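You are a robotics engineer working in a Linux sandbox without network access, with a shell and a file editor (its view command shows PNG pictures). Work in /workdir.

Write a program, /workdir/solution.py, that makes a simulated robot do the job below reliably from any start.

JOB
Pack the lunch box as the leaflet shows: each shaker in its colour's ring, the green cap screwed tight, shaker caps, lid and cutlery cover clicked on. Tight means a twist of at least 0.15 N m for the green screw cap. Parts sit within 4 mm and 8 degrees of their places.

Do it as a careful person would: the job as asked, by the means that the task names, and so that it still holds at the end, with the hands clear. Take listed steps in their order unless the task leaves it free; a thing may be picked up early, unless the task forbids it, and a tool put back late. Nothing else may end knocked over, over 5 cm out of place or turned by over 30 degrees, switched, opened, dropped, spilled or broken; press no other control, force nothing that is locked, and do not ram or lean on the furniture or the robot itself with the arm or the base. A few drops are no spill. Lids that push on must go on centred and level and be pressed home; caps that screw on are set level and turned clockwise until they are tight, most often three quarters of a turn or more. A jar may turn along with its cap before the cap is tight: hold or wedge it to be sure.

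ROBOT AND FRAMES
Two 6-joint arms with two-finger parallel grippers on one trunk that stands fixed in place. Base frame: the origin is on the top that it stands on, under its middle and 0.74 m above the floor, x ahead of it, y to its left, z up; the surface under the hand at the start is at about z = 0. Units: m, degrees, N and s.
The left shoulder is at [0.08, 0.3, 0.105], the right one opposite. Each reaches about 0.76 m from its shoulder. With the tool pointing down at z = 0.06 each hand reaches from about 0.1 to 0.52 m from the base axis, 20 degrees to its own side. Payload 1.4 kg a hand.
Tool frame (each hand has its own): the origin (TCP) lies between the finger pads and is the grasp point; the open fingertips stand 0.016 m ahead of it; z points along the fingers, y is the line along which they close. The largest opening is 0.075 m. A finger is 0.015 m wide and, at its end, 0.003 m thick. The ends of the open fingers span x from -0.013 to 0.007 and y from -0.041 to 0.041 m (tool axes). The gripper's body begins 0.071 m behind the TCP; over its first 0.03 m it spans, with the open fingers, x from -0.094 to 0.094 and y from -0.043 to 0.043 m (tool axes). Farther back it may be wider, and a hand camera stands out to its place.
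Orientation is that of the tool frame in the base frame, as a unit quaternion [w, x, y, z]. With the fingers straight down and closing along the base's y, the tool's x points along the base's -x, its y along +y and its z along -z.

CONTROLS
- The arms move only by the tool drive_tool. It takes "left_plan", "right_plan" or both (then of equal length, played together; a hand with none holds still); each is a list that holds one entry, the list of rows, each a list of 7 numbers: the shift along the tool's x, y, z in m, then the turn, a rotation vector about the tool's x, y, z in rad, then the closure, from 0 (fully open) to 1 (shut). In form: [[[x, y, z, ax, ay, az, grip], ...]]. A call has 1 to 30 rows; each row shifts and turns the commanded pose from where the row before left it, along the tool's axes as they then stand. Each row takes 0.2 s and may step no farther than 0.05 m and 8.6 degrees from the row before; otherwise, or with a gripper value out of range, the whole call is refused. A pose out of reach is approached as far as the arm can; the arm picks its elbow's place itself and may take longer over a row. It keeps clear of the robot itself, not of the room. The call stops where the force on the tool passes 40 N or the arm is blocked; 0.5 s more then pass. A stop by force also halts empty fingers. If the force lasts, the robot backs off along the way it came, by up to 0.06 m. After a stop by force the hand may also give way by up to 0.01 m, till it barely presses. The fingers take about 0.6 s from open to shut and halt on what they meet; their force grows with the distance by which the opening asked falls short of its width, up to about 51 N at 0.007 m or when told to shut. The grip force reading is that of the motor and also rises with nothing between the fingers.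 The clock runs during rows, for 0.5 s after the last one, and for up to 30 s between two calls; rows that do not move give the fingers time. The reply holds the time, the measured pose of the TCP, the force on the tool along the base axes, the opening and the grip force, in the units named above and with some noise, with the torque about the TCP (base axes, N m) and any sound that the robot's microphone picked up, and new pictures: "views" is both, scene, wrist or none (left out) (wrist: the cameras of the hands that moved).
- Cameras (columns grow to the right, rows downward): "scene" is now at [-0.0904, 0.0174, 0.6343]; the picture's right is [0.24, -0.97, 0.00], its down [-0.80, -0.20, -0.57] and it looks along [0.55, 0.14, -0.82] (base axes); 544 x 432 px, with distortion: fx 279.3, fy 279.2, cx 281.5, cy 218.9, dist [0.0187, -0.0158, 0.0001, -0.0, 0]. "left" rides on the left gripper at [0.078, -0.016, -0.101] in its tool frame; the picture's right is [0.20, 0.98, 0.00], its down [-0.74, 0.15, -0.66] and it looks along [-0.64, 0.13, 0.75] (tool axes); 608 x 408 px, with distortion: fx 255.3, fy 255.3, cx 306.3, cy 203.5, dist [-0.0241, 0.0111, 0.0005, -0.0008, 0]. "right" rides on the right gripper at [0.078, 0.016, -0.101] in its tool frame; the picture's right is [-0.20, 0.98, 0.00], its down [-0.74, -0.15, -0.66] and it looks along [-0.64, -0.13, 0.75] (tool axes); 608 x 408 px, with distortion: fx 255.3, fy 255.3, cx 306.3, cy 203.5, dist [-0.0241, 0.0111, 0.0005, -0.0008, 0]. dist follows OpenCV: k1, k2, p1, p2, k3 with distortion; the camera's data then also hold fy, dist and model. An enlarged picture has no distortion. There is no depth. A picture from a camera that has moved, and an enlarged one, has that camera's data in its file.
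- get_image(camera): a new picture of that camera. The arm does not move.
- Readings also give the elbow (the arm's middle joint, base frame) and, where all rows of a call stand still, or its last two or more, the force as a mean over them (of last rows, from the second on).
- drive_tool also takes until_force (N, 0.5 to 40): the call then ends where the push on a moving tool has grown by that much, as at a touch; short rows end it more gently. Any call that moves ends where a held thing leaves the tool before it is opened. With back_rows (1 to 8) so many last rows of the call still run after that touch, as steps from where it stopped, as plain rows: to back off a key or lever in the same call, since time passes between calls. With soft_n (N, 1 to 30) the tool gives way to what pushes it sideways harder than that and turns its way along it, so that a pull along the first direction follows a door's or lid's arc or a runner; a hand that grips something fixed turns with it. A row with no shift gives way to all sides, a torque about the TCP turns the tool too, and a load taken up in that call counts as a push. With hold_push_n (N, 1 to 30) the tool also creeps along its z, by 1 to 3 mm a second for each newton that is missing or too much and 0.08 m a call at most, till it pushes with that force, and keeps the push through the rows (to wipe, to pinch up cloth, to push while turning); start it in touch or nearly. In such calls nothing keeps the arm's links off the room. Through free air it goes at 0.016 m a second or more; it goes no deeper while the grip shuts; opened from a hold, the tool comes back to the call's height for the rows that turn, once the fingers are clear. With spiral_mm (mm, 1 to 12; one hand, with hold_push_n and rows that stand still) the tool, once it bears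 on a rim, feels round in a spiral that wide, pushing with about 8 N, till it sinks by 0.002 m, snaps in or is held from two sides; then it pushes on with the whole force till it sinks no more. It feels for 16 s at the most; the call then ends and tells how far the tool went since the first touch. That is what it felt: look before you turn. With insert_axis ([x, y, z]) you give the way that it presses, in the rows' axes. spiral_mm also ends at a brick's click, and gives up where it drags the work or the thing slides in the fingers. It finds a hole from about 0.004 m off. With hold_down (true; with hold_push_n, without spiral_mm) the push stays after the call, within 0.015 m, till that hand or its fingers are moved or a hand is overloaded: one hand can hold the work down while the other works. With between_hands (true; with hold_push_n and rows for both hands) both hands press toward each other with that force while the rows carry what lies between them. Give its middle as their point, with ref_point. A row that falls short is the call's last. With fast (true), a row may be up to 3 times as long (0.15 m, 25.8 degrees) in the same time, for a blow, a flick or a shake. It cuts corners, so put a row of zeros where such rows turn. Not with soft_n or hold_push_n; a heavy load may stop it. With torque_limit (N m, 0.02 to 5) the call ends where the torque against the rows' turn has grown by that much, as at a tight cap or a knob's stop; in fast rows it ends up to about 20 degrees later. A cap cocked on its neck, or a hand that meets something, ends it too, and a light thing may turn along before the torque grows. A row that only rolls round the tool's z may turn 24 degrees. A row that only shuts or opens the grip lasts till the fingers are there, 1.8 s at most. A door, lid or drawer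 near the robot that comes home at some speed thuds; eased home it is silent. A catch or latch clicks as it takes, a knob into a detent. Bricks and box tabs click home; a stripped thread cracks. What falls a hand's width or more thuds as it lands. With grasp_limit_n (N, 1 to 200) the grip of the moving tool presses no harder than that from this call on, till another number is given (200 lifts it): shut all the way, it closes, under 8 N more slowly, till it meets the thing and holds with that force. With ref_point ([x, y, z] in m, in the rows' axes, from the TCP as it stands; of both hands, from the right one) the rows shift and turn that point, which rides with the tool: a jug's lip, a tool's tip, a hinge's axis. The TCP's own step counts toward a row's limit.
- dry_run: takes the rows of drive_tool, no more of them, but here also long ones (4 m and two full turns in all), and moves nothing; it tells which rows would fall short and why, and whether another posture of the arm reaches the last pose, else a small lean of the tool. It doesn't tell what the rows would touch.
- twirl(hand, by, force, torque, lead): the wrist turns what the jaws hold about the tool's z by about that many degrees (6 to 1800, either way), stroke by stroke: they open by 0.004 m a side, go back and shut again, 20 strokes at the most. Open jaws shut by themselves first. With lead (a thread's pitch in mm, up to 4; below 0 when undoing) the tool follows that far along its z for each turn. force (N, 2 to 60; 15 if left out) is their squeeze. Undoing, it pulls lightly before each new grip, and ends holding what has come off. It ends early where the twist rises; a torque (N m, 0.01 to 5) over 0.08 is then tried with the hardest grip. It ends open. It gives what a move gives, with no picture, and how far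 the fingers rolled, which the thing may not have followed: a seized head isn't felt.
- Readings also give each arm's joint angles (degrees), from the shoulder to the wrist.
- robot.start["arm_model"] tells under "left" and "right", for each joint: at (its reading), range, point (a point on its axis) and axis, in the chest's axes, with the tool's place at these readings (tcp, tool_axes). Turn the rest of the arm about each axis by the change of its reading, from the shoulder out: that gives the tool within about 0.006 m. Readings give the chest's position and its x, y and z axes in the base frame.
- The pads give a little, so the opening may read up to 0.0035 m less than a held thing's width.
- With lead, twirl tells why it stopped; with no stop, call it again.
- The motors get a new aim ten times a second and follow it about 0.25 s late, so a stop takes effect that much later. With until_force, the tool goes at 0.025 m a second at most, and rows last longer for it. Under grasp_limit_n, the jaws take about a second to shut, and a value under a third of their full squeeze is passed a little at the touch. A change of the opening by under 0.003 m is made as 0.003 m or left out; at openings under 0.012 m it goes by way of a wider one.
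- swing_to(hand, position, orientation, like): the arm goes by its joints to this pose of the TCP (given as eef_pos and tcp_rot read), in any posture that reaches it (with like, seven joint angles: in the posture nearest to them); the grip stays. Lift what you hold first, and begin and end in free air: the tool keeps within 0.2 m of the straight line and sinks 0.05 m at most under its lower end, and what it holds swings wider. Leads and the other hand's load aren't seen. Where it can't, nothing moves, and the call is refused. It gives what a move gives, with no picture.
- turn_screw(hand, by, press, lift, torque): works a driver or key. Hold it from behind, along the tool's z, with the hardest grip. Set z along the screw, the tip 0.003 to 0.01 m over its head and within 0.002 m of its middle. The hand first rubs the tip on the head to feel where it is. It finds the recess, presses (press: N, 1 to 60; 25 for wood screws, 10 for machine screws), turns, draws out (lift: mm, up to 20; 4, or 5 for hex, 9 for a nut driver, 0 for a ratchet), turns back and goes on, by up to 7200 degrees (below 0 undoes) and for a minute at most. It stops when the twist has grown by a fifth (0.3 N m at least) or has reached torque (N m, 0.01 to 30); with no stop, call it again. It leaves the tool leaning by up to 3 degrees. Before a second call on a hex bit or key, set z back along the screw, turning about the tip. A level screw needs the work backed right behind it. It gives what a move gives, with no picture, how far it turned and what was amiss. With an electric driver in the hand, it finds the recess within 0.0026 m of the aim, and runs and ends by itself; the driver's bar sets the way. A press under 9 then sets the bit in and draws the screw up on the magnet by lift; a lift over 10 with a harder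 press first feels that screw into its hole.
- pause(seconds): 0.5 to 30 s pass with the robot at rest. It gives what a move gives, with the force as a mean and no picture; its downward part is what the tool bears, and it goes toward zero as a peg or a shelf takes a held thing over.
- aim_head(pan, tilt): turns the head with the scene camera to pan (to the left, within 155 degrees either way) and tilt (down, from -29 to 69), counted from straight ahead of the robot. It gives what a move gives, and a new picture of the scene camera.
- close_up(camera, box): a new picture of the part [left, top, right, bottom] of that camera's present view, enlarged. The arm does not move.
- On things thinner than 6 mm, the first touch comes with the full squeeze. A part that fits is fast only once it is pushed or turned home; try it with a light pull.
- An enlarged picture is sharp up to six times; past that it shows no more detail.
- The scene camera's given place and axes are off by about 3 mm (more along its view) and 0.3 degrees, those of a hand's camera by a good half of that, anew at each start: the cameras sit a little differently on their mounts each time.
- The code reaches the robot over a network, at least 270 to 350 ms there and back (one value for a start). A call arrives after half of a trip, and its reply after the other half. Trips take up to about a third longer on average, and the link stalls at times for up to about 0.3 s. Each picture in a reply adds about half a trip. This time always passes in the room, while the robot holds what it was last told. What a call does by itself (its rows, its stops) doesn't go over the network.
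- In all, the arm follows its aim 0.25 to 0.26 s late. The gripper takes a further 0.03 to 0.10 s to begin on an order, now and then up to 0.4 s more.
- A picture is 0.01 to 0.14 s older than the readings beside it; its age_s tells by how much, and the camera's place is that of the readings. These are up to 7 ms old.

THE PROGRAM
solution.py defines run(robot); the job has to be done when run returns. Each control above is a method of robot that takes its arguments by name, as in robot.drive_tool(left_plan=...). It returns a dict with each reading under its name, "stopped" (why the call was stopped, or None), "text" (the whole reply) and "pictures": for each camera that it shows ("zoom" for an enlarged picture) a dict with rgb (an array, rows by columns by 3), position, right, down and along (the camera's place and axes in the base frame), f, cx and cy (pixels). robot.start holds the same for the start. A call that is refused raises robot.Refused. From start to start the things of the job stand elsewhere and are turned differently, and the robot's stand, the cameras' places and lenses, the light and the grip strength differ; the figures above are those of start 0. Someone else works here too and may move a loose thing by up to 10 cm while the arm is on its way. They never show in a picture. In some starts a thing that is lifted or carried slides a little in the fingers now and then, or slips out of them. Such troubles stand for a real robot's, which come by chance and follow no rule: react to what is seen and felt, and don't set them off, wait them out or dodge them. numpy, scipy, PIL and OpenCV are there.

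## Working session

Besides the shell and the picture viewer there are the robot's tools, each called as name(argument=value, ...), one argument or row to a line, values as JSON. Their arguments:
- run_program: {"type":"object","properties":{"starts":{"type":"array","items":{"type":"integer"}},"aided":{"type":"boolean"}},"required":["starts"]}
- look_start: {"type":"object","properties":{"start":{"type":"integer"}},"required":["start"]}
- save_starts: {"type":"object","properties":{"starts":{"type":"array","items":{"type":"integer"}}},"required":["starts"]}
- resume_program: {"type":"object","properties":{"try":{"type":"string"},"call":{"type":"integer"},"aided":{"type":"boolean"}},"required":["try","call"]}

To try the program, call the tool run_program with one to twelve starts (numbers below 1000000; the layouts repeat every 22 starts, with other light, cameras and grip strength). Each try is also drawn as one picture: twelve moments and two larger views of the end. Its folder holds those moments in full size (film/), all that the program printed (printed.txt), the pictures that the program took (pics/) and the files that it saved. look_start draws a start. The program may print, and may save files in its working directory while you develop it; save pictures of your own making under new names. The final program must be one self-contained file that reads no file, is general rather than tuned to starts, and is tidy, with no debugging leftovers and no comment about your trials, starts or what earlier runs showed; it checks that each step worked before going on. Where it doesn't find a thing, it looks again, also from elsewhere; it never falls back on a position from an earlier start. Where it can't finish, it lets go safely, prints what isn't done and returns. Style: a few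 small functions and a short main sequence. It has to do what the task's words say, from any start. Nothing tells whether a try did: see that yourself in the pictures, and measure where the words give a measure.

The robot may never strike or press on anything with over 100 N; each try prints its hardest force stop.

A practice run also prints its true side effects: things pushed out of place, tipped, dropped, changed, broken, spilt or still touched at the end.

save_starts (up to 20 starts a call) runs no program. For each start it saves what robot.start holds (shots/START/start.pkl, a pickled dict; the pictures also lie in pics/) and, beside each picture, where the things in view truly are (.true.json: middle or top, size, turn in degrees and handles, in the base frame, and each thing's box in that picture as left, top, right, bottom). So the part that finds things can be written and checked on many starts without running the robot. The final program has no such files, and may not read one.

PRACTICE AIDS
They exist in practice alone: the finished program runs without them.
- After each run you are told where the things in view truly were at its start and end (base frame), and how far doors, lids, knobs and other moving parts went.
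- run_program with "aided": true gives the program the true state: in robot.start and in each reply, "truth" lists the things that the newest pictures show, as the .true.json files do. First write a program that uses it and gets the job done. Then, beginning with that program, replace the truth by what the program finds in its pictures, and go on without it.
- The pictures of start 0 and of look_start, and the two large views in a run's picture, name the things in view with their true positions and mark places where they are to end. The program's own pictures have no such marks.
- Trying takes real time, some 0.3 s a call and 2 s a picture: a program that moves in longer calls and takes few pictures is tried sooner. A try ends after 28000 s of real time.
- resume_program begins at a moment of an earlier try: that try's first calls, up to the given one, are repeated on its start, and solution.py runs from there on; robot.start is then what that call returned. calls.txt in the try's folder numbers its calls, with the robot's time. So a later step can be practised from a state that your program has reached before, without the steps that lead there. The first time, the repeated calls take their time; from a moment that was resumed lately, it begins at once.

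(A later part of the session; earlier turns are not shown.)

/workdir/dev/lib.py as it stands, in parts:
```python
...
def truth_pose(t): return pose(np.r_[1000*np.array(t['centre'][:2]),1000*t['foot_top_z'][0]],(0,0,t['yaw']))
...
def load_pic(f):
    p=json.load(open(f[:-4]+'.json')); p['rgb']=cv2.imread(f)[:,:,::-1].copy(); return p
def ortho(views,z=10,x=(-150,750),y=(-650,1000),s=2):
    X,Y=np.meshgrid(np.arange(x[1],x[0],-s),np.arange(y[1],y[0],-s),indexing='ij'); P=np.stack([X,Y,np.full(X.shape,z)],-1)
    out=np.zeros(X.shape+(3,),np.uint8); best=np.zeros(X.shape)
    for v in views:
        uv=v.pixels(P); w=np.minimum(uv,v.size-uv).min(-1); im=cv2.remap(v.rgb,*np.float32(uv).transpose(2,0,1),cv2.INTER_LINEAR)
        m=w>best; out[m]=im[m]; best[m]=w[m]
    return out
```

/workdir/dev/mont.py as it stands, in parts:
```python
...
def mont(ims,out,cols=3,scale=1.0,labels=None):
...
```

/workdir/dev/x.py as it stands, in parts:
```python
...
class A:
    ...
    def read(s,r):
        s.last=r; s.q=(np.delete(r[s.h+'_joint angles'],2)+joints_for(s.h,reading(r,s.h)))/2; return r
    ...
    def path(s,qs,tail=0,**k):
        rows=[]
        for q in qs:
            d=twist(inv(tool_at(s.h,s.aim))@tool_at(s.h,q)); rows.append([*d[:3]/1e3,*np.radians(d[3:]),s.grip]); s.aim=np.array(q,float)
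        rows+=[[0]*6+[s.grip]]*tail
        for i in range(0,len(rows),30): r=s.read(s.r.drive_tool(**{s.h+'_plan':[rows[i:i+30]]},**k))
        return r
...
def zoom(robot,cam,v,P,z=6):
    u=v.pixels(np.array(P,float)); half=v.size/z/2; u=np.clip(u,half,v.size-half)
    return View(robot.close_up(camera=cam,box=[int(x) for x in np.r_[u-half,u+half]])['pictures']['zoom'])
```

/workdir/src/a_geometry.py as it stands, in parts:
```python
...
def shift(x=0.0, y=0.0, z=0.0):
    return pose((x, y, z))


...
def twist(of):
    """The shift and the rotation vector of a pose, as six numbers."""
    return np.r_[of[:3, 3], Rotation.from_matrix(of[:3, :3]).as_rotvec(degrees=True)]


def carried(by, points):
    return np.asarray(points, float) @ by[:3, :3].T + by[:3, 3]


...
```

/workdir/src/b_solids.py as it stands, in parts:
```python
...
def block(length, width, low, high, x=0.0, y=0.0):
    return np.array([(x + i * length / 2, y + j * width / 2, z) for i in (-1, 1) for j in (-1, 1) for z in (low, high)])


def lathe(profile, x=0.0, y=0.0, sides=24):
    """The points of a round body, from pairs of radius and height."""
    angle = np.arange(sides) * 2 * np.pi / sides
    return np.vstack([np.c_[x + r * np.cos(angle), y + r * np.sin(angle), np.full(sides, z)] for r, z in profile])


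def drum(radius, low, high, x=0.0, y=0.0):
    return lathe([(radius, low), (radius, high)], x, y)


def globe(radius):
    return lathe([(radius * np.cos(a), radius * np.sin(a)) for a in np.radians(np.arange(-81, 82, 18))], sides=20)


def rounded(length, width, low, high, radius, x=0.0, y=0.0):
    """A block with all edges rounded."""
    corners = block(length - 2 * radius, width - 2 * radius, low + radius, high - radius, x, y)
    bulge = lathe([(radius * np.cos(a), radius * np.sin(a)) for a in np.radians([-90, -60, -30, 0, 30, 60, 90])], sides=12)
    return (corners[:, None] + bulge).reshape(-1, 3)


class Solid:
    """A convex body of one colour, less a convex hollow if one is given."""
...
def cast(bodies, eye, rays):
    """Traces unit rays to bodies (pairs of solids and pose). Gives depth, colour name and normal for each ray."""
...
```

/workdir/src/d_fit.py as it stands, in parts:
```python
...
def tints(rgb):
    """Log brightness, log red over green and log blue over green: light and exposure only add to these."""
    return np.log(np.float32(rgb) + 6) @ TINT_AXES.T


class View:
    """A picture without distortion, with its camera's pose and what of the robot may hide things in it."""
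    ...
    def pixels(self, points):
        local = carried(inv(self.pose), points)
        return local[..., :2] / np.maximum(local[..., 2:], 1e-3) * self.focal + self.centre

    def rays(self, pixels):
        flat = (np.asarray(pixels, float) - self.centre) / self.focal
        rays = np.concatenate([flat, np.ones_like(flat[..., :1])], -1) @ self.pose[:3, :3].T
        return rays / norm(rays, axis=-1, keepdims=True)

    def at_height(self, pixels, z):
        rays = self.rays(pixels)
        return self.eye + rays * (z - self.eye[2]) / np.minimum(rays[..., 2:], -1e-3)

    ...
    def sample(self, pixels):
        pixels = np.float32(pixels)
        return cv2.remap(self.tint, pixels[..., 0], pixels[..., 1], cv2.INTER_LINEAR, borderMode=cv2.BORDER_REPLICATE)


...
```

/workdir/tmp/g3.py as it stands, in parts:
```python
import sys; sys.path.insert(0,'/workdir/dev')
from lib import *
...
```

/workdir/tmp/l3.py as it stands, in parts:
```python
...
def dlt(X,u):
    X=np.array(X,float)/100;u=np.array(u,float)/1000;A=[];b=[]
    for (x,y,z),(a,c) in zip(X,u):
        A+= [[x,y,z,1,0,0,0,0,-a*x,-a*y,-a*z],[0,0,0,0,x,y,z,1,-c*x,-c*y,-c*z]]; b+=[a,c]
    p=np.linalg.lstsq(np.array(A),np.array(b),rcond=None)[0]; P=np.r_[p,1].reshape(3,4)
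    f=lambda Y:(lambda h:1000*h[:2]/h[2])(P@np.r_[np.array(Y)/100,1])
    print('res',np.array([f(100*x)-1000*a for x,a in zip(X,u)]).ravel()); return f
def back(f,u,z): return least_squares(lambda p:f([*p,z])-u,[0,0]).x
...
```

View /workdir/tmp/a.png

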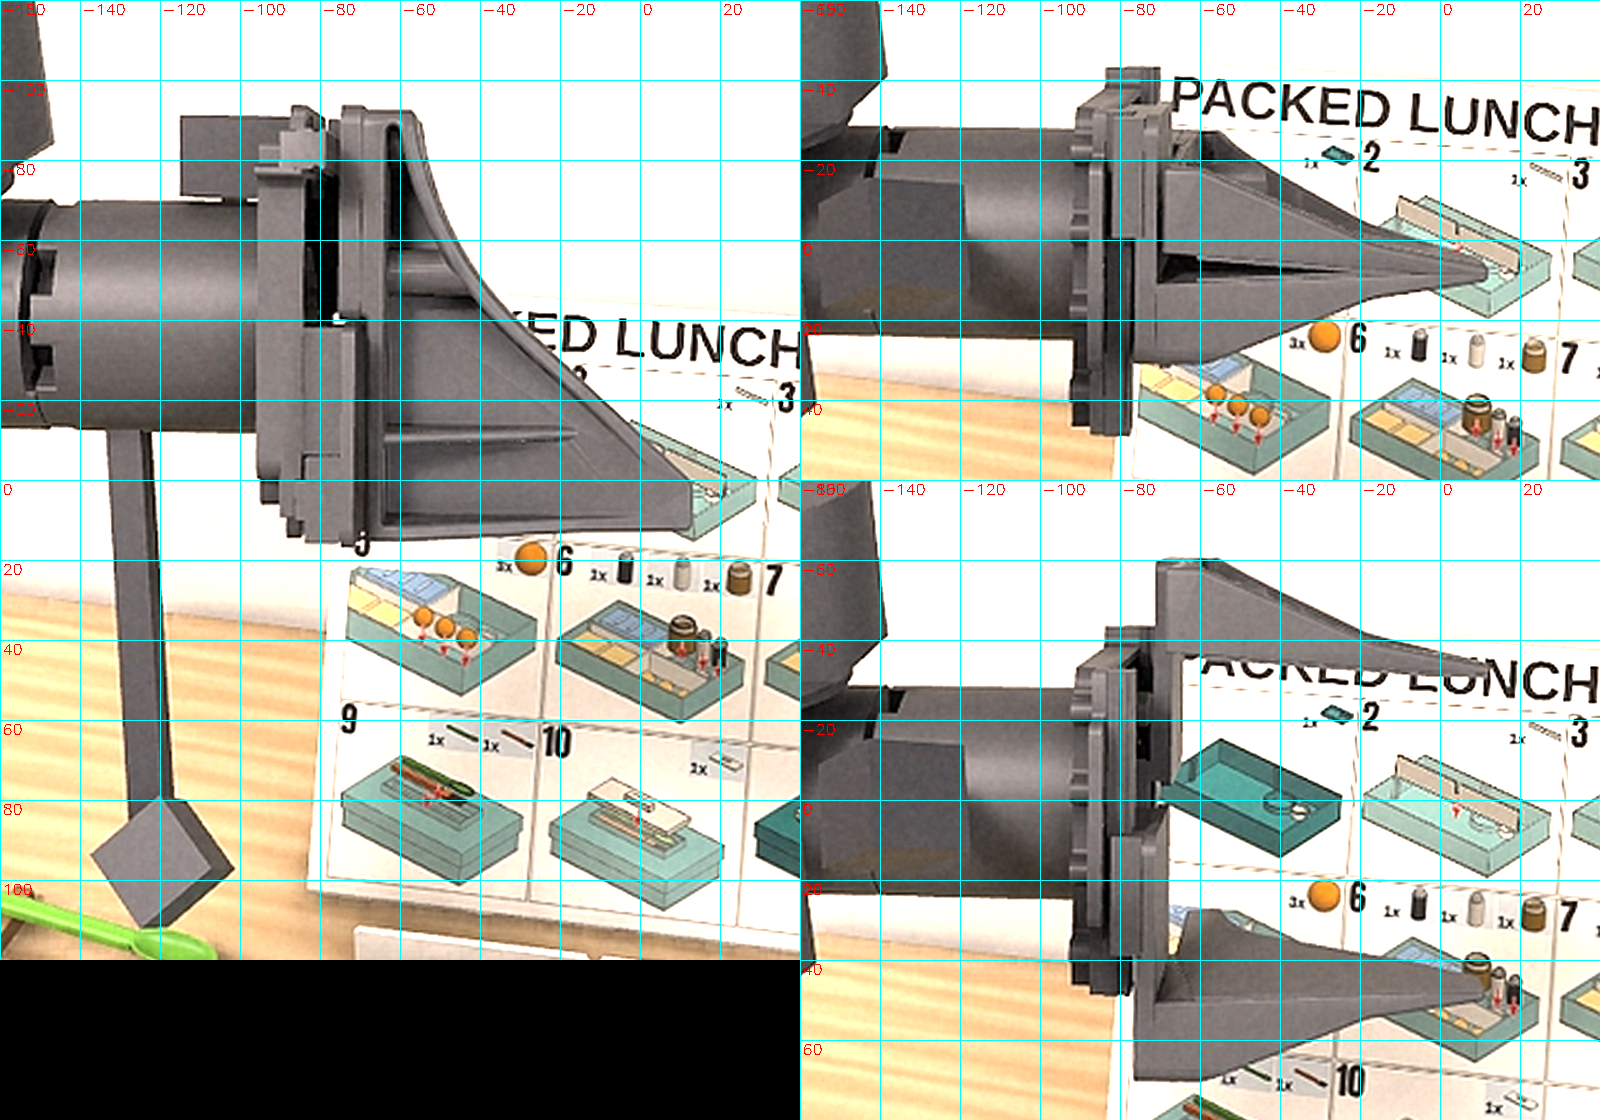

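```bash
cd /workdir
python3 - <<'E'
import json,glob,collections
S=collections.defaultdict(list)
for f in glob.glob('/workdir/shots/*/pics/*.true.json')+glob.glob('/workdir/shots/*/*.true.json')+glob.glob('/workdir/runs/008*/truth.json'):
    d=json.load(open(f))
    if isinstance(d,dict): d=d.get('things',d.get('truth',d))
    def walk(x):
        if isinstance(x,dict):
            if 'name' in x and 'size' in x: S[x['name']].append(x)
            else:
                for v in x.values(): walk(v)
        elif isinstance(x,list):
            for v in x: walk(v)
    walk(d)
for k,v in S.items(): print(k,len(v),{a:b for a,b in v[0].items() if a!='name'})
E
cat runs/008_start1/truth.json | head -c 600; ls runs/008_start1 runs/008_start1/pics | tr '\n' ' '
```

```text
lunch box 72 {'centre': [0.219, 0.464, 0.021], 'size': [0.226, 0.146, 0.042], 'yaw': -167.0, 'tilt': 0, 'foot_top_z': [0.0, 0.042], 'box': [181, 168, 267, 240]}
long divider 72 {'centre': [0.471, 0.482, 0.024], 'size': [0.219, 0.003, 0.036], 'yaw': -107.0, 'tilt': 0, 'foot_top_z': [0.006, 0.042], 'box': [256, 135, 297, 178]}
short divider 72 {'centre': [0.428, 0.495, 0.024], 'size': [0.139, 0.003, 0.036], 'yaw': -107.0, 'tilt': 0, 'foot_top_z': [0.006, 0.042], 'box': [252, 146, 277, 176]}
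ice pack 72 {'centre': [0.284, 0.17, 0.018], 'size': [0.092, 0.046, 0.036], 'yaw': -4.0, 'tilt': 0, 'foot_top_z': [0.0, 0.036], 'box': [311, 224, 345, 261]}
frittata square 144 {'centre': [0.312, 0.263, 0.015], 'size': [0.043, 0.043, 0.03], 'yaw': -162.0, 'tilt': 0, 'foot_top_z': [0.0, 0.03], 'box': [294, 209, 314, 230]}
orange tomato 216 {'centre': [0.62, 0.237, 0.012], 'size': [0.024, 0.024, 0.024], 'yaw': 167.0, 'tilt': 0, 'foot_top_z': [0.0, 0.024], 'box': [358, 159, 366, 167]}
dressing pot 69 {'centre': [0.171, 0.191, 0.022], 'size': [0.04, 0.04, 0.044], 'yaw': 12.0, 'tilt': 0, 'foot_top_z': [0.0, 0.044], 'box': [288, 258, 305, 280]}
salt shaker 72 {'centre': [0.337, 0.332, 0.022], 'size': [0.02, 0.02, 0.043], 'yaw': -86.0, 'tilt': 0, 'foot_top_z': [0.0, 0.043], 'box': [285, 194, 292, 208]}
pepper shaker 72 {'centre': [0.593, 0.096, 0.022], 'size': [0.02, 0.02, 0.043], 'yaw': -176.0, 'tilt': 0, 'foot_top_z': [0.0, 0.043], 'box': [395, 178, 406, 191]}
travel fork 72 {'centre': [0.44, 0.699, 0.016], 'size': [0.135, 0.02, 0.008], 'yaw': -74.0, 'tilt': 0, 'foot_top_z': [0.012, 0.02], 'box': [211, 134, 239, 144]}
travel spoon 72 {'centre': [0.491, 0.714, 0.016], 'size': [0.135, 0.02, 0.008], 'yaw': -74.0, 'tilt': 0, 'foot_top_z': [0.012, 0.02], 'box': [211, 124, 244, 134]}
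green screw cap 69 {'centre': [0.165, 0.274, 0.008], 'size': [0.043, 0.043, 0.015], 'yaw': 176.0, 'tilt': 0, 'foot_top_z': [0.0, 0.015], 'box': [260, 248, 277, 264]}
white shaker cap 72 {'centre': [0.193, 0.044, 0.006], 'size': [0.024, 0.024, 0.012], 'yaw': 159.0, 'tilt': 0, 'foot_top_z': [0.0, 0.012], 'box': [348, 293, 359, 304]}
black shaker cap 12 {'centre': [0.202, 0.014, 0.006], 'size': [0.024, 0.024, 0.012], 'yaw': 26.0, 'tilt': 0, 'foot_top_z': [0.0, 0.012], 'box': [353, 244, 363, 254]}
tomato dish 1 {'centre': [0.14, -0.615, 0.005], 'size': [0.22, 0.046, 0.009], 'yaw': -90.0, 'tilt': 0, 'foot_top_z': [0.0, 0.009]}
lunch box lid 8 {'centre': [0.248, 0.465, 0.02], 'size': [0.233, 0.153, 0.039], 'yaw': -120.0, 'tilt': 0, 'foot_top_z': [0.0, 0.039]}
cutlery cover 7 {'centre': [0.585, 0.479, 0.011], 'size': [0.157, 0.063, 0.021], 'yaw': 93.0, 'tilt': 0, 'foot_top_z': [0.0, 0.021]}
[{"name": "lunch box", "centre": [0.306, 0.266, 0.021], "size": [0.226, 0.146, 0.042], "yaw": -87.0, "tilt": 0, "foot_top_z": [0.0, 0.042]}, {"name": "long divider", "centre": [0.487, 0.261, 0.024], "size": [0.219, 0.003, 0.036], "yaw": -100.0, "tilt": 0, "foot_top_z": [0.006, 0.042]}, {"name": "short divider", "centre": [0.443, 0.268, 0.024], "size": [0.139, 0.003, 0.036], "yaw": -100.0, "tilt": 0, "foot_top_z": [0.006, 0.042]}, {"name": "ice pack", "centre": [0.302, -0.003, 0.018], "size": [0.092, 0.046, 0.036], "yaw": -110.0, "tilt": 0, "foot_top_z": [0.0, 0.036]}, {"name": "frittata squareruns/008_start1: calls.txt film film.png pics printed.txt solution.py truth.json  runs/008_start1/pics: 000_left.json 000_left.png 000_right.json 000_right.png 000_scene.json 000_scene.png 009_scene.json 009_scene.png 010_zoom.json 010_zoom.png 011_zoom.json 011_zoom.png 012_scene.json 012_scene.png 013_zoom.json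 013_zoom.png 014_zoom.json 014_zoom.png 015_scene.json 015_scene.png 016_zoom.json 016_zoom.png 017_zoom.json 017_zoom.png 018_scene.json 018_scene.png 019_zoom.json 019_zoom.png 020_zoom.json 020_zoom.png 021_scene.json 021_scene.png 022_zoom.json 022_zoom.png 023_zoom.json 023_zoom.png 024_scene.json 024_scene.png 025_zoom.json 025_zoom.png 
```

```bash
cd /workdir; cat > tmp/l2.py <<'E'
import cv2,numpy as np
def crop(n,box,s):
    im=cv2.imread('/workdir/runs/009_start8/pics/%03d_zoom.png'%n)[::-1,::-1]
    x0,y0,x1,y1=box
    im=cv2.resize(im[y0:y1,x0:x1],None,fx=s,fy=s,interpolation=cv2.INTER_CUBIC)
    return cv2.convertScaleAbs(im,alpha=1.5)
cv2.imwrite('tmp/a.png',np.vstack([crop(35,(160,150,460,360),4),crop(27,(125,95,425,275),4)]))
E
python3 tmp/l2.py
```

```text
(no output)
```

View /workdir/tmp/a.png

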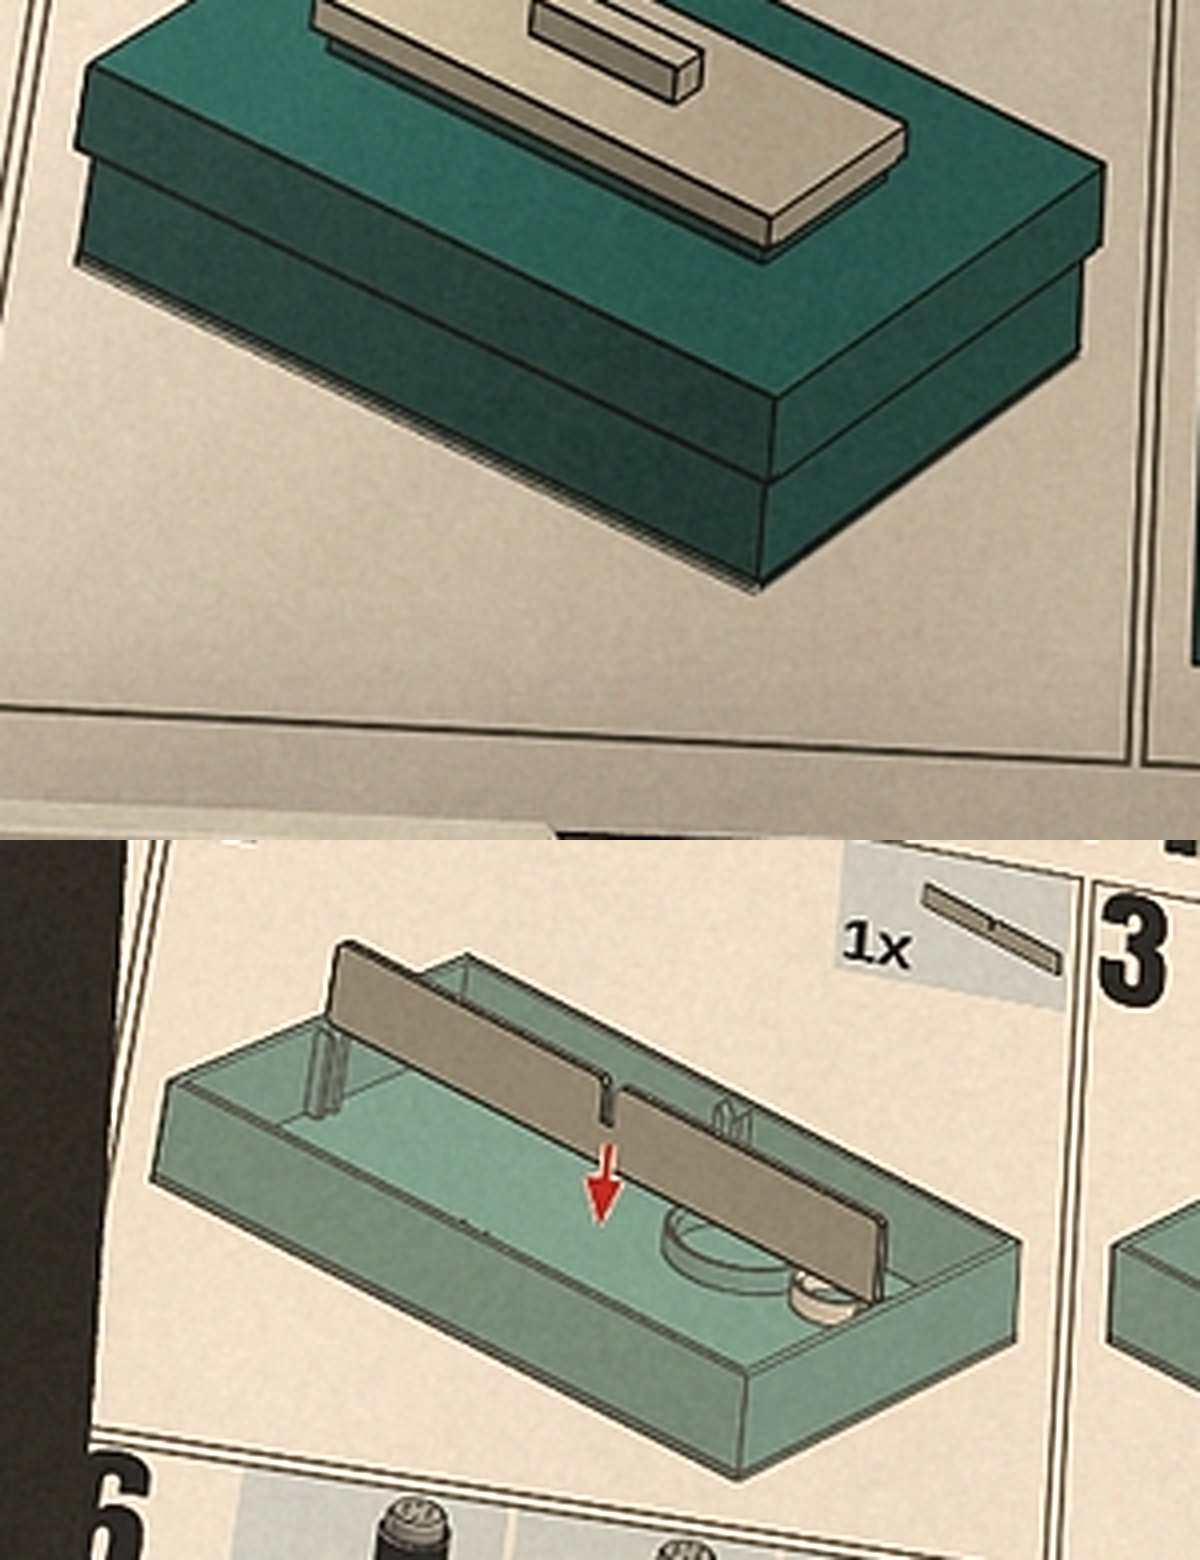

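```bash
cd /workdir; cat > tmp/l4.py <<'E'
exec(open('tmp/l3.py').read().split('f=dlt')[0])
for z0 in (35,36,37,38):
  L,W,z1=116.5,76.5,z0+25
  f=dlt([(-113,-73,0),(113,-73,0),(113,73,0),(-L,-W,z0),(L,-W,z0),(L,W,z0),(-L,-W,z1),(L,-W,z1),(L,W,z1)],[(78,263),(757,592),(1080,355),(76,148),(766,484),(1102,245),(88,68),(776,399),(1104,164)])
  zz=lambda xy,u:least_squares(lambda p:f([*xy,p[0]])-u,[60]).x[0]-z1
  print(z0,'cover bottom',zz((-78.5,-31.5),(311,24)),zz((78.5,-31.5),(769,246)),zz((78.5,31.5),(906,153)),'top',zz((78.5,-31.5),(771,216)),zz((78.5,31.5),(907,125)))
  print([back(f,u,z1+17) for u in ((530,30),(674,104),(701,86))],[back(f,u,z1+29) for u in ((675,69),(702,51))])
E
python3 tmp/l4.py | grep -v res; python3 - <<'E'
import pickle
log=pickle.load(open('/workdir/runs/007_start8/log.pkl','rb'))
print(len(log),[(n,list(k) if isinstance(k,dict) else k[0]) for n,k,r in log[:14]])
E
ls runs/007_start8/pics | grep png | tr '\n' ' '; cat tmp/f3.py
```

```text
 -1.8  0.3  0.7  1.1]
35 cover bottom 9.784665499977677 8.91193964142127 8.432958261898378 top 18.25232415648007 17.39528388859526
[array([-26.8,  -1.9]), array([24.9, -3.8]), array([24.8,  8.5])] [array([25.2, -5.2]), array([25.1,  7.2])]
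 -1.8  0.8  0.8  1.6]
36 cover bottom 10.140645698667754 9.194304074809565 8.730575299403228 top 18.690563881158866 17.844853494676045
[array([-27.2,  -1.3]), array([24.5, -3.2]), array([24.4,  9.1])] [array([24.6, -4.4]), array([24.5,  8. ])]
 -1.8  1.3  0.9  2.1]
37 cover bottom 10.506379943535478 9.474906641382276 9.031520498853666 top 19.127467691343043 18.29884316011882
[array([-27.6,  -0.7]), array([24.1, -2.7]), array([24. ,  9.6])] [array([24.1, -3.6]), array([23.9,  8.8])]
 -1.8  1.7  1.   2.6]
38 cover bottom 10.881353884261458 9.75384472663049 9.3356187273084 top 19.563113059900573 18.75702122901278
[array([-28.1,  -0.1]), array([23.8, -2.1]), array([23.6, 10.2])] [array([23.5, -2.8]), array([23.4,  9.6])]
141 [('start', []), ('swing_to', ['hand', 'position', 'orientation']), ('drive_tool', ['left_plan']), ('drive_tool', ['left_plan']), ('swing_to', ['hand', 'position', 'orientation']), ('drive_tool', ['right_plan']), ('drive_tool', ['right_plan']), ('aim_head', ['pan', 'tilt']), ('close_up', ['camera', 'box']), ('close_up', ['camera', 'box']), ('aim_head', ['pan', 'tilt']), ('close_up', ['camera', 'box']), ('close_up', ['camera', 'box']), ('aim_head', ['pan', 'tilt'])]
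000_left.png 000_right.png 000_scene.png 009_scene.png 010_zoom.png 011_zoom.png 012_scene.png 013_zoom.png 014_zoom.png 015_scene.png 016_zoom.png 017_zoom.png 018_scene.png 019_zoom.png 024_left.png 027_left.png 029_left.png 032_left.png 035_left.png 039_left.png 041_left.png 044_left.png 046_left.png 049_left.png 052_left.png 056_left.png 059_left.png 061_left.png 064_left.png 066_left.png 070_left.png 074_left.png 078_left.png 081_left.png 083_left.png 086_left.png 089_left.png 093_left.png 095_left.png 098_left.png 100_left.png 102_left.png 106_left.png 109_left.png 112_left.png 114_left.png 117_left.png 119_left.png 122_left.png 126_left.png import sys; sys.path.insert(0,'dev')
from lib import *
from scipy.optimize import least_squares
out=pickle.load(open(sys.argv[1] if len(sys.argv)>1 else 'tmp/cal.pkl','rb'))
def grav(h,q):
    def U(q):
        L=links(h,q); z=lambda T,p: carried(T,p)[2]
        return 9.81e-3*(1.2*z(L[0],(0,0,130))+1.0*z(L[1],(120,0,55))+.45*z(L[2],(0,0,-50))+.4*z(L[3],(0,0,20))+.7*z(L[3],(15,0,80)))
    return np.array([-(U(q+d)-U(q))/np.radians(.01) for d in .01*np.eye(6)])
pred={}
for st,D in out.items():
    h=D[0]['h']
    for d in D: d['qq']=joints_for(h,d['tcp']); d['g']=grav(h,d['qq']); d['mount']=inv(d['tcp'])@d['cam']
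    def model(x,d):
        q=d['qq']+x[:6]+x[15:21]*d['g']+x[21:27]*np.clip(d['cmd']-d['q'],-.5,.5)*2
        cam=shift(*x[27:30])@tool_at(h,q)@pose(x[6:9],x[9:12])@d['mount']
        box=d['T']@pose((x[12],x[13],0),(0,0,x[14]))
        return inv(cam)@box
    def res(x,sig,raw=False):
        r=[]
        for d in D:
            e=twist(inv(model(x,d))@(inv(d['cam'])@d['box']))
            w=e/(d['doubt']+[.2,.2,.2,.05,.05,.05]); r.append(e if raw else w/(1+(w/1.5)**2)**.3)
        if raw: return np.array(r)
        return np.r_[np.ravel(r),x/sig]
    for name,(m,fl,bk,bs) in dict(tool=(20,0,0,0),base=(2,0,0,20),both=(20,0,0,20),toolflex=(20,1,.5,0),baseflex=(2,1,.5,20)).items():
        sig=np.r_[[3]*6,[m]*3,[.3]*3,[.4]*3,[fl]*6,[bk]*6,[bs]*3]+1e-4
        s=least_squares(res,np.zeros(30),args=(sig,),x_scale=sig,max_nfev=30); x=s.x
        print(st,name,round(s.cost),'off',x[:6],'mount',x[6:12],'base',x[27:],*(('\n     flex',x[15:21],'back',x[21:27],'medres',np.median(abs(res(x,sig,1)),0)) if fl else ()))
    pred[st]=[d['cam']@model(x,d) for d in D]
pickle.dump(pred,open('tmp/pred.pkl','wb'))
```

```bash
cd /workdir; cat > tmp/p1.py <<'E'
import sys; sys.path.insert(0,'/workdir/dev')
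from lib import *
# rectified side / top views of parts from the survey tiles, in the part's own frame
def tiles(st): return [View(load_pic(f)) for f in sorted(glob.glob('runs/008_start%d/pics/*zoom.png'%st))[:-1]]
ims=[]
def top(v,T,z,L,W,s=4):
    X,Y=np.meshgrid(np.arange(-L,L,1/s),np.arange(W,-W,-1/s)); P=np.stack([X,Y,np.full(X.shape,z)],-1)
    im=cv2.remap(v.rgb,*np.float32(v.pixels(carried(T,P))).transpose(2,0,1),cv2.INTER_CUBIC)
    for x in range(-L,L,20): cv2.line(im,((x+L)*s,0),((x+L)*s,12),(0,0,0),1); cv2.putText(im,str(x),((x+L)*s+2,24),0,.4,(0,0,255),1)
    for y in range(-W,W,20): cv2.line(im,(0,(W-y)*s),(12,(W-y)*s),(0,0,0),1); cv2.putText(im,str(y),(14,(W-y)*s),0,.4,(0,0,255),1)
    return im
for st in (1,5,9):
    tr={t['name']:t for t in json.load(open('runs/008_start%d/truth.json'%st))}; V=tiles(st)
    for n,z in (('travel fork',3),('long divider',16)):
        T=truth_pose(tr[n]); v=max(V,key=lambda v:np.minimum(v.pixels(T[:3,3]),v.size-v.pixels(T[:3,3])).min())
        print(st,n,carried(inv(T),v.eye),twist(inv(T)@truth_pose(tr['travel spoon' if 'fork' in n else 'short divider'])))
        ims.append(top(v,T@shift(y=20 if 'fork' in n else -20),z,100,60))
mont(ims,'tmp/a.png',2)
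E
python3 tmp/p1.py
```

```text
1 travel fork [ 442.73 -496.45  626.4 ] [ 0.07 53.01  0.    0.    0.    0.  ]
1 long divider [ 324.28 -531.87  632.4 ] [  0.75 -44.55   0.     0.     0.    -0.  ]
5 travel fork [ 542.34 -206.13  626.5 ] [ 0.43 52.15  0.    0.    0.    0.  ]
5 long divider [ 301.42 -472.69  632.5 ] [ -0.34 -44.27   0.     0.     0.    -0.  ]
9 travel fork [ 246.5  -631.74  626.4 ] [ 0.74 52.55  0.    0.    0.    0.  ]
9 long divider [ 258.13 -534.7   632.4 ] [  0.08 -44.1    0.     0.     0.    -0.  ]
```

View /workdir/tmp/a.png

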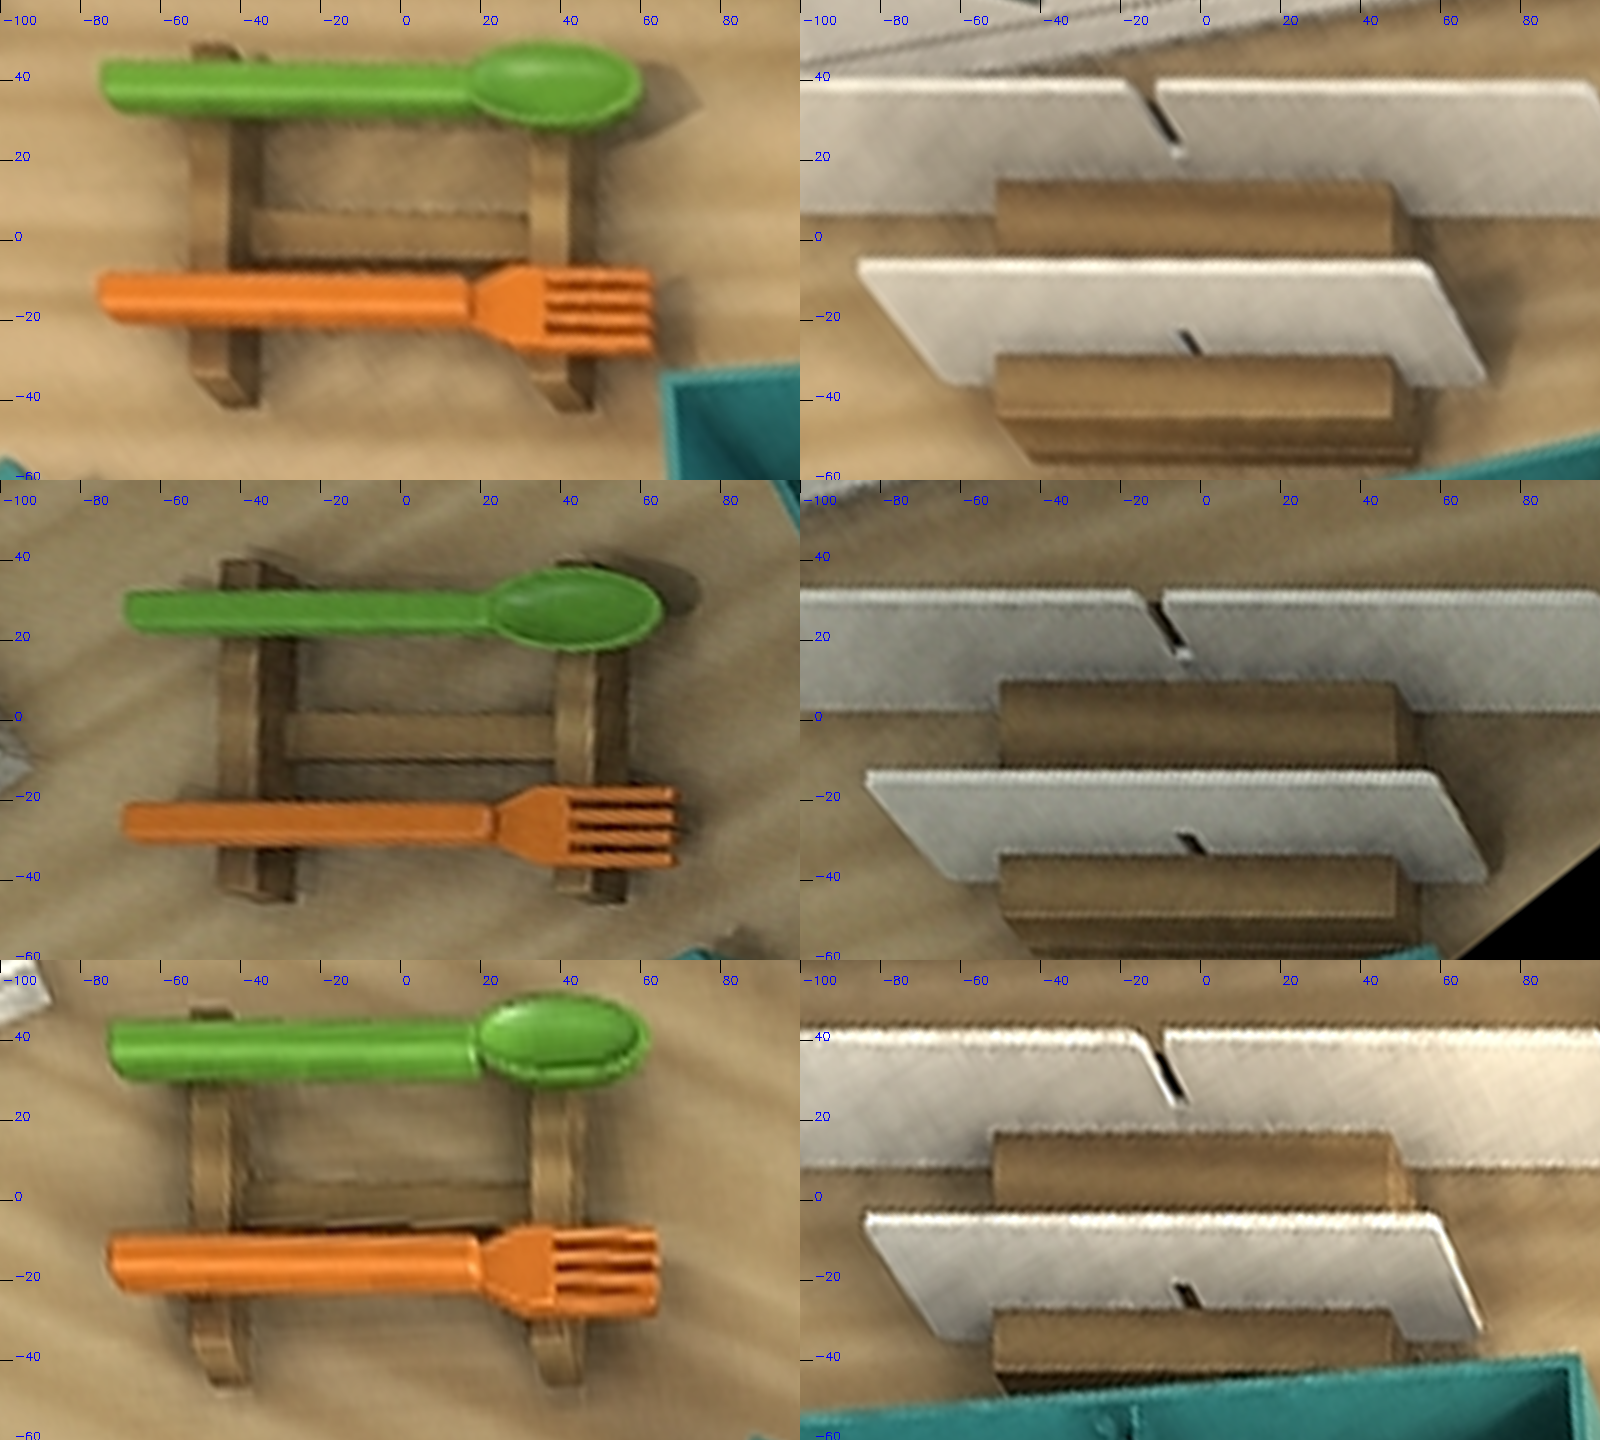

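```bash
cd /workdir; cat > src/c_parts.py <<'E'
# ---------------------------------------------------------------- parts
TINT = {'wood': (0, 0, 0), 'teal': (-0.5, -0.95, 0.35), 'white': (0.2, -0.15, 0.28), 'black': (-1.3, -0.1, 0.25),
        'robot': (-1.2, -0.1, 0.3), 'green': (-0.4, -0.65, -0.45), 'orange': (-0.2, 0.5, -0.6), 'blue': (-0.3, -0.8, 0.75),
        'yellow': (-0.1, 0.05, -0.45), 'amber': (-0.7, 0.15, -0.5), 'steel': (-0.3, -0.13, 0.27), 'brown': (-0.5, 0.12, -0.2)}
def ring(colour, outer, inner, top, x, y):
    return Solid(colour, drum(outer, 3, top, x, y), drum(inner, 3, top, x, y))
def box_solids(w=3,f=3,px=29,py=35.75,pr=23.5,pi=20.5,ph=13,sx=67,bx=95,sr=13.5,si=10.5,sh=16,t0=22.75,td=33,ty=-35.75,tr=12,ti=9,th=6):
    return ([Solid('teal', block(226,146,0,42), block(226-2*w,146-2*w,f,42)),
            Solid('teal', drum(pr,f,ph,px,py), drum(pi,f,ph,px,py)),
            Solid('white', drum(sr,f,sh,sx,py), drum(si,f,sh,sx,py)),
            Solid('black', drum(sr,f,sh,bx,py), drum(si,f,sh,bx,py))]+
            [Solid('teal', drum(tr,f,th,t0+k*td,ty), drum(ti,f,th,t0+k*td,ty)) for k in range(3)])
def lid_solids(L=233,W=153,h=25,l=150,w=56,t=2,H=39,rib=2,rh=34):
    return [Solid('teal', block(L,W,0,h)), Solid('teal', block(l,w,h,H), block(l-2*t,w-2*t,h,H)), Solid('teal', block(l-2*t,rib,h,rh))]
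def cover_solids(L=157,W=63,h=9,l=50,w=12,H=21,r=1.5):
    return [Solid('white', block(L,W,0,h)), Solid('white', block(l,w,h,H))]
def pot_solids(r=20,h=34,n=17.5,i=14.5,H=44):
    return [Solid('amber', drum(r,0,h)), Solid('white', drum(n,h,H), drum(i,h,H))]
def shaker_solids(c,r=10,h=36,n=8,H=43):
    return [Solid(c, drum(r,0,h)), Solid('steel', drum(n,h,H))]
def screwcap_solids(r=21.2,h=11.5,t=18,H=15):
    return [Solid('green', lathe([(r,0),(r,h),(t,H)]))]
def cap_solids(c,r=12,H=12): return [Solid(c, drum(r,0,H))]
def spoon_solids(w=9,e=25,a=2,b=5): return [Solid('green', rounded(67.5+e,w,0,8,1.5,(e-67.5)/2)), Solid('green', drum(10,a,b)*(2.15,1,1)+(46,0,0))]
def fork_solids(w=9,e=25,a=0.1,b=3): return [Solid('orange', rounded(67.5+e,w,0,8,1.5,(e-67.5)/2)), Solid('orange', np.r_[block(30,20,a,b,52.5),block(1,w,a,b,25.5)])]
def divider_solids(L,up):
    return [Solid('white', block(L,3,0,36), block(4,3,18*up,18+18*up))]
MODELS={'lunch box':box_solids(),'lunch box lid':lid_solids(),'cutlery cover':cover_solids(),'dressing pot':pot_solids(),'salt shaker':shaker_solids('white'),'pepper shaker':shaker_solids('black'),
'green screw cap':screwcap_solids(),'white shaker cap':cap_solids('white'),'black shaker cap':cap_solids('black'),'travel spoon':spoon_solids(),'travel fork':fork_solids(),
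'long divider':divider_solids(219,1),'short divider':divider_solids(139,0),'ice pack':[Solid('blue',rounded(92,46,0,36,4))],'frittata square':[Solid('yellow',rounded(43,43,0,30,2.5))],'orange tomato':[Solid('orange',globe(12)+(0,0,12))]}
E
cat > tmp/c1.py <<'E'
import sys; sys.path.insert(0,'/workdir/dev')
from lib import *
import collections
def tiles(st): return [View(load_pic(f)) for f in sorted(glob.glob('runs/008_start%d/pics/*zoom.png'%st))[:-1]]
S=collections.defaultdict(list); ims=[]
for st in (1,2,3,5,6,7,9,12,13,14,16,18):
    tr=json.load(open('runs/008_start%d/truth.json'%st)); V=tiles(st); woods=[]
    for v in V:
        g=np.stack(np.meshgrid(np.arange(4,544,8),np.arange(4,432,8)),-1); P=v.at_height(g,0); m=(P[...,0]>50)&(P[...,0]<520)&(abs(P[...,1]-100)<550)
        woods.append(v.sample(g)[m])
    w0=np.median(np.concatenate(woods),0)
    wl=[np.median(w[norm(w[:,1:]-w0[1:],axis=1)<.08],0) if (norm(w[:,1:]-w0[1:],axis=1)<.08).sum()>50 else w0 for w in woods]
    print(st,'wood',w0,'per tile L',np.array(wl)[:,0],'chroma sd',np.std(wl,0)[1:])
    for t in tr:
        if t['name'] not in MODELS: continue
        T=truth_pose(t); k=np.argmax([np.minimum(v.pixels(T[:3,3]),v.size-v.pixels(T[:3,3])).min() for v in V]); v=V[k]
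        f=Fit([v],MODELS[t['name']],T,(5,5,0,0,0,3),10); T=f.pose
        g=np.stack(np.meshgrid(np.arange(0,544,1),np.arange(0,432,1)),-1); u=v.pixels(carried(T,np.vstack([s.points for s in MODELS[t['name']]]))); lo=np.maximum(u.min(0).astype(int)-3,0); hi=u.max(0).astype(int)+3
        g=g[lo[1]:hi[1],lo[0]:hi[0]]
        if g.size==0: continue
        d,c,n=cast([(MODELS[t['name']],T)],v.eye,v.rays(g.reshape(-1,2))); c=c.reshape(g.shape[:2]); x=v.sample(g)-wl[k]
        for name in set(c.ravel())-{'wood'}:
            m=cv2.erode(np.uint8(c==name),np.ones((3,3)))>0
            if m.sum()>8 and f.score>.5: S[t['name'],name].append((st,x[m],f.score))
pickle.dump(S,open('tmp/tints.pkl','wb'))
for k,v in sorted(S.items()):
    med=np.array([np.median(x,0) for s,x,_ in v]); sd=np.array([(np.percentile(x,84,0)-np.percentile(x,16,0))/2 for s,x,_ in v])
    print('%-32s'%' '.join(k),len(v),'mean',med.mean(0),'between',med.std(0),'within',sd.mean(0),'score',np.round(np.percentile([s for *_,s in v],[0,50]),2))
E
python3 tmp/c1.py
```

```text
1 wood [ 4.96  0.15 -0.29] per tile L [4.93 5.07 4.96 5.07 5.03 5.1  5.07 5.12 4.96 4.96] chroma sd [0.01 0.01]
2 wood [ 4.55  0.24 -0.36] per tile L [4.44 4.74 4.48 4.74 4.6  4.72 4.73 4.71 4.78 4.69] chroma sd [0.01 0.01]
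3 wood [ 4.65  0.17 -0.27] per tile L [4.6  4.69 4.66 4.71 4.67 4.72 4.7  4.72 4.65 4.65] chroma sd [0.01 0.01]
5 wood [ 4.61  0.1  -0.28] per tile L [4.57 4.66 4.61 4.69 4.76 4.74 4.84 4.76 4.9  4.73] chroma sd [0.01 0.01]
6 wood [ 4.61  0.18 -0.32] per tile L [4.52 4.64 4.59 4.65 4.77 4.69 4.86 4.72 4.61 4.61] chroma sd [0.01 0.01]
7 wood [ 4.64  0.16 -0.28] per tile L [4.59 4.72 4.59 4.71 4.71 4.73 4.77 4.75 4.8  4.72] chroma sd [0.01 0.01]
9 wood [ 4.83  0.15 -0.31] per tile L [4.72 4.93 4.82 4.93 4.92 4.97 4.94 4.87 4.66 4.73] chroma sd [0.02 0.01]
12 wood [ 4.79  0.19 -0.3 ] per tile L [4.51 4.84 4.78 4.88 4.87 4.89 4.88 4.84 4.79 4.79] chroma sd [0.01 0.01]
13 wood [ 4.64  0.17 -0.34] per tile L [4.53 4.69 4.58 4.75 4.75 4.78 4.79 4.79 4.64 4.64] chroma sd [0.01 0.01]
14 wood [ 4.63  0.17 -0.34] per tile L [4.54 4.68 4.62 4.71 4.72 4.74 4.82 4.75 4.63 4.63] chroma sd [0.01 0.01]
16 wood [ 4.67  0.17 -0.31] per tile L [4.67 4.72 4.71 4.73 4.75 4.75 4.82 4.65 4.67 4.67] chroma sd [0.01 0.01]
18 wood [ 4.67  0.23 -0.35] per tile L [4.65 4.74 4.65 4.74 4.77 4.78 4.83 4.8  4.9  4.78] chroma sd [0.01 0.01]
black shaker cap black           6 mean [-1.02 -0.11  0.22] between [0.05 0.01 0.03] within [0.18 0.06 0.09] score [0.96 0.99]
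cutlery cover white              7 mean [ 0.4  -0.13  0.23] between [0.03 0.01 0.01] within [0.11 0.01 0.01] score [0.94 0.96]
dressing pot amber               12 mean [-0.69  0.1  -0.62] between [0.07 0.01 0.04] within [0.2  0.02 0.16] score [0.75 0.88]
dressing pot white               12 mean [ 0.21 -0.1   0.15] between [0.11 0.01 0.01] within [0.26 0.02 0.04] score [0.75 0.88]
frittata square yellow           24 mean [-0.1   0.02 -0.37] between [0.07 0.01 0.02] within [0.18 0.07 0.09] score [0.66 0.93]
green screw cap green            12 mean [-0.33 -0.57 -0.7 ] between [0.12 0.01 0.04] within [0.06 0.03 0.05] score [0.81 0.87]
ice pack blue                    12 mean [-0.15 -0.65  0.67] between [0.05 0.03 0.02] within [0.13 0.1  0.06] score [0.76 0.91]
long divider white               12 mean [ 0.1  -0.11  0.2 ] between [0.1  0.01 0.02] within [0.2  0.01 0.02] score [0.67 0.8 ]
lunch box black                  12 mean [-1.66 -0.46  0.25] between [0.2  0.07 0.02] within [0.46 0.23 0.03] score [0.7  0.79]
lunch box teal                   12 mean [-0.53 -0.87  0.27] between [0.04 0.02 0.01] within [0.29 0.16 0.03] score [0.7  0.79]
lunch box white                  12 mean [-0.14 -0.19  0.23] between [0.13 0.01 0.01] within [0.47 0.08 0.02] score [0.7  0.79]
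lunch box lid teal               8 mean [-0.38 -0.85  0.27] between [0.07 0.02 0.01] within [0.22 0.09 0.01] score [0.62 0.87]
orange tomato orange             36 mean [-0.33  0.18 -1.24] between [0.13 0.02 0.11] within [0.17 0.03 0.27] score [0.58 1.  ]
pepper shaker black              11 mean [-1.11 -0.02  0.08] between [0.12 0.02 0.04] within [0.11 0.03 0.06] score [0.82 0.9 ]
pepper shaker steel              11 mean [-0.24 -0.1   0.18] between [0.11 0.01 0.02] within [0.11 0.03 0.04] score [0.82 0.9 ]
salt shaker steel                10 mean [-0.3  -0.11  0.18] between [0.12 0.01 0.02] within [0.1  0.03 0.04] score [0.86 0.94]
salt shaker white                10 mean [ 0.18 -0.1   0.18] between [0.04 0.01 0.02] within [0.11 0.02 0.03] score [0.86 0.94]
short divider white              12 mean [ 0.19 -0.11  0.21] between [0.08 0.01 0.02] within [0.27 0.04 0.06] score [0.64 0.7 ]
travel fork orange               12 mean [-0.29  0.43 -0.58] between [0.06 0.01 0.03] within [0.19 0.05 0.13] score [0.88 0.93]
travel spoon green               12 mean [-0.33 -0.54 -0.61] between [0.05 0.02 0.02] within [0.14 0.05 0.09] score [0.87 0.91]
white shaker cap white           12 mean [ 0.41 -0.13  0.22] between [0.05 0.01 0.01] within [0.17 0.02 0.02] score [0.89 0.98]
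```

```bash
cd /workdir; cat > tmp/o1.py <<'E'
import sys; sys.path.insert(0,'/workdir/dev')
from lib import *
def tiles(st): return [View(load_pic(f)) for f in sorted(glob.glob('runs/008_start%d/pics/*zoom.png'%st))[:-1]]
ims=[]; L=(1,2,3,5,6,7,9,12,13,14,16,18)
for st in L:
    im=ortho(tiles(st),0,x=(-150,800),y=(-650,1000),s=3).copy()
    for y in (300,-300):
        for r in (420,580): cv2.circle(im,(int((1000-y)/3),int((800-60)/3)),int(r/3),(255,0,255),1)
    ims.append(im)
mont(ims,'tmp/a.png',3,1,L)
E
python3 tmp/o1.py
```

```text
(no output)
```

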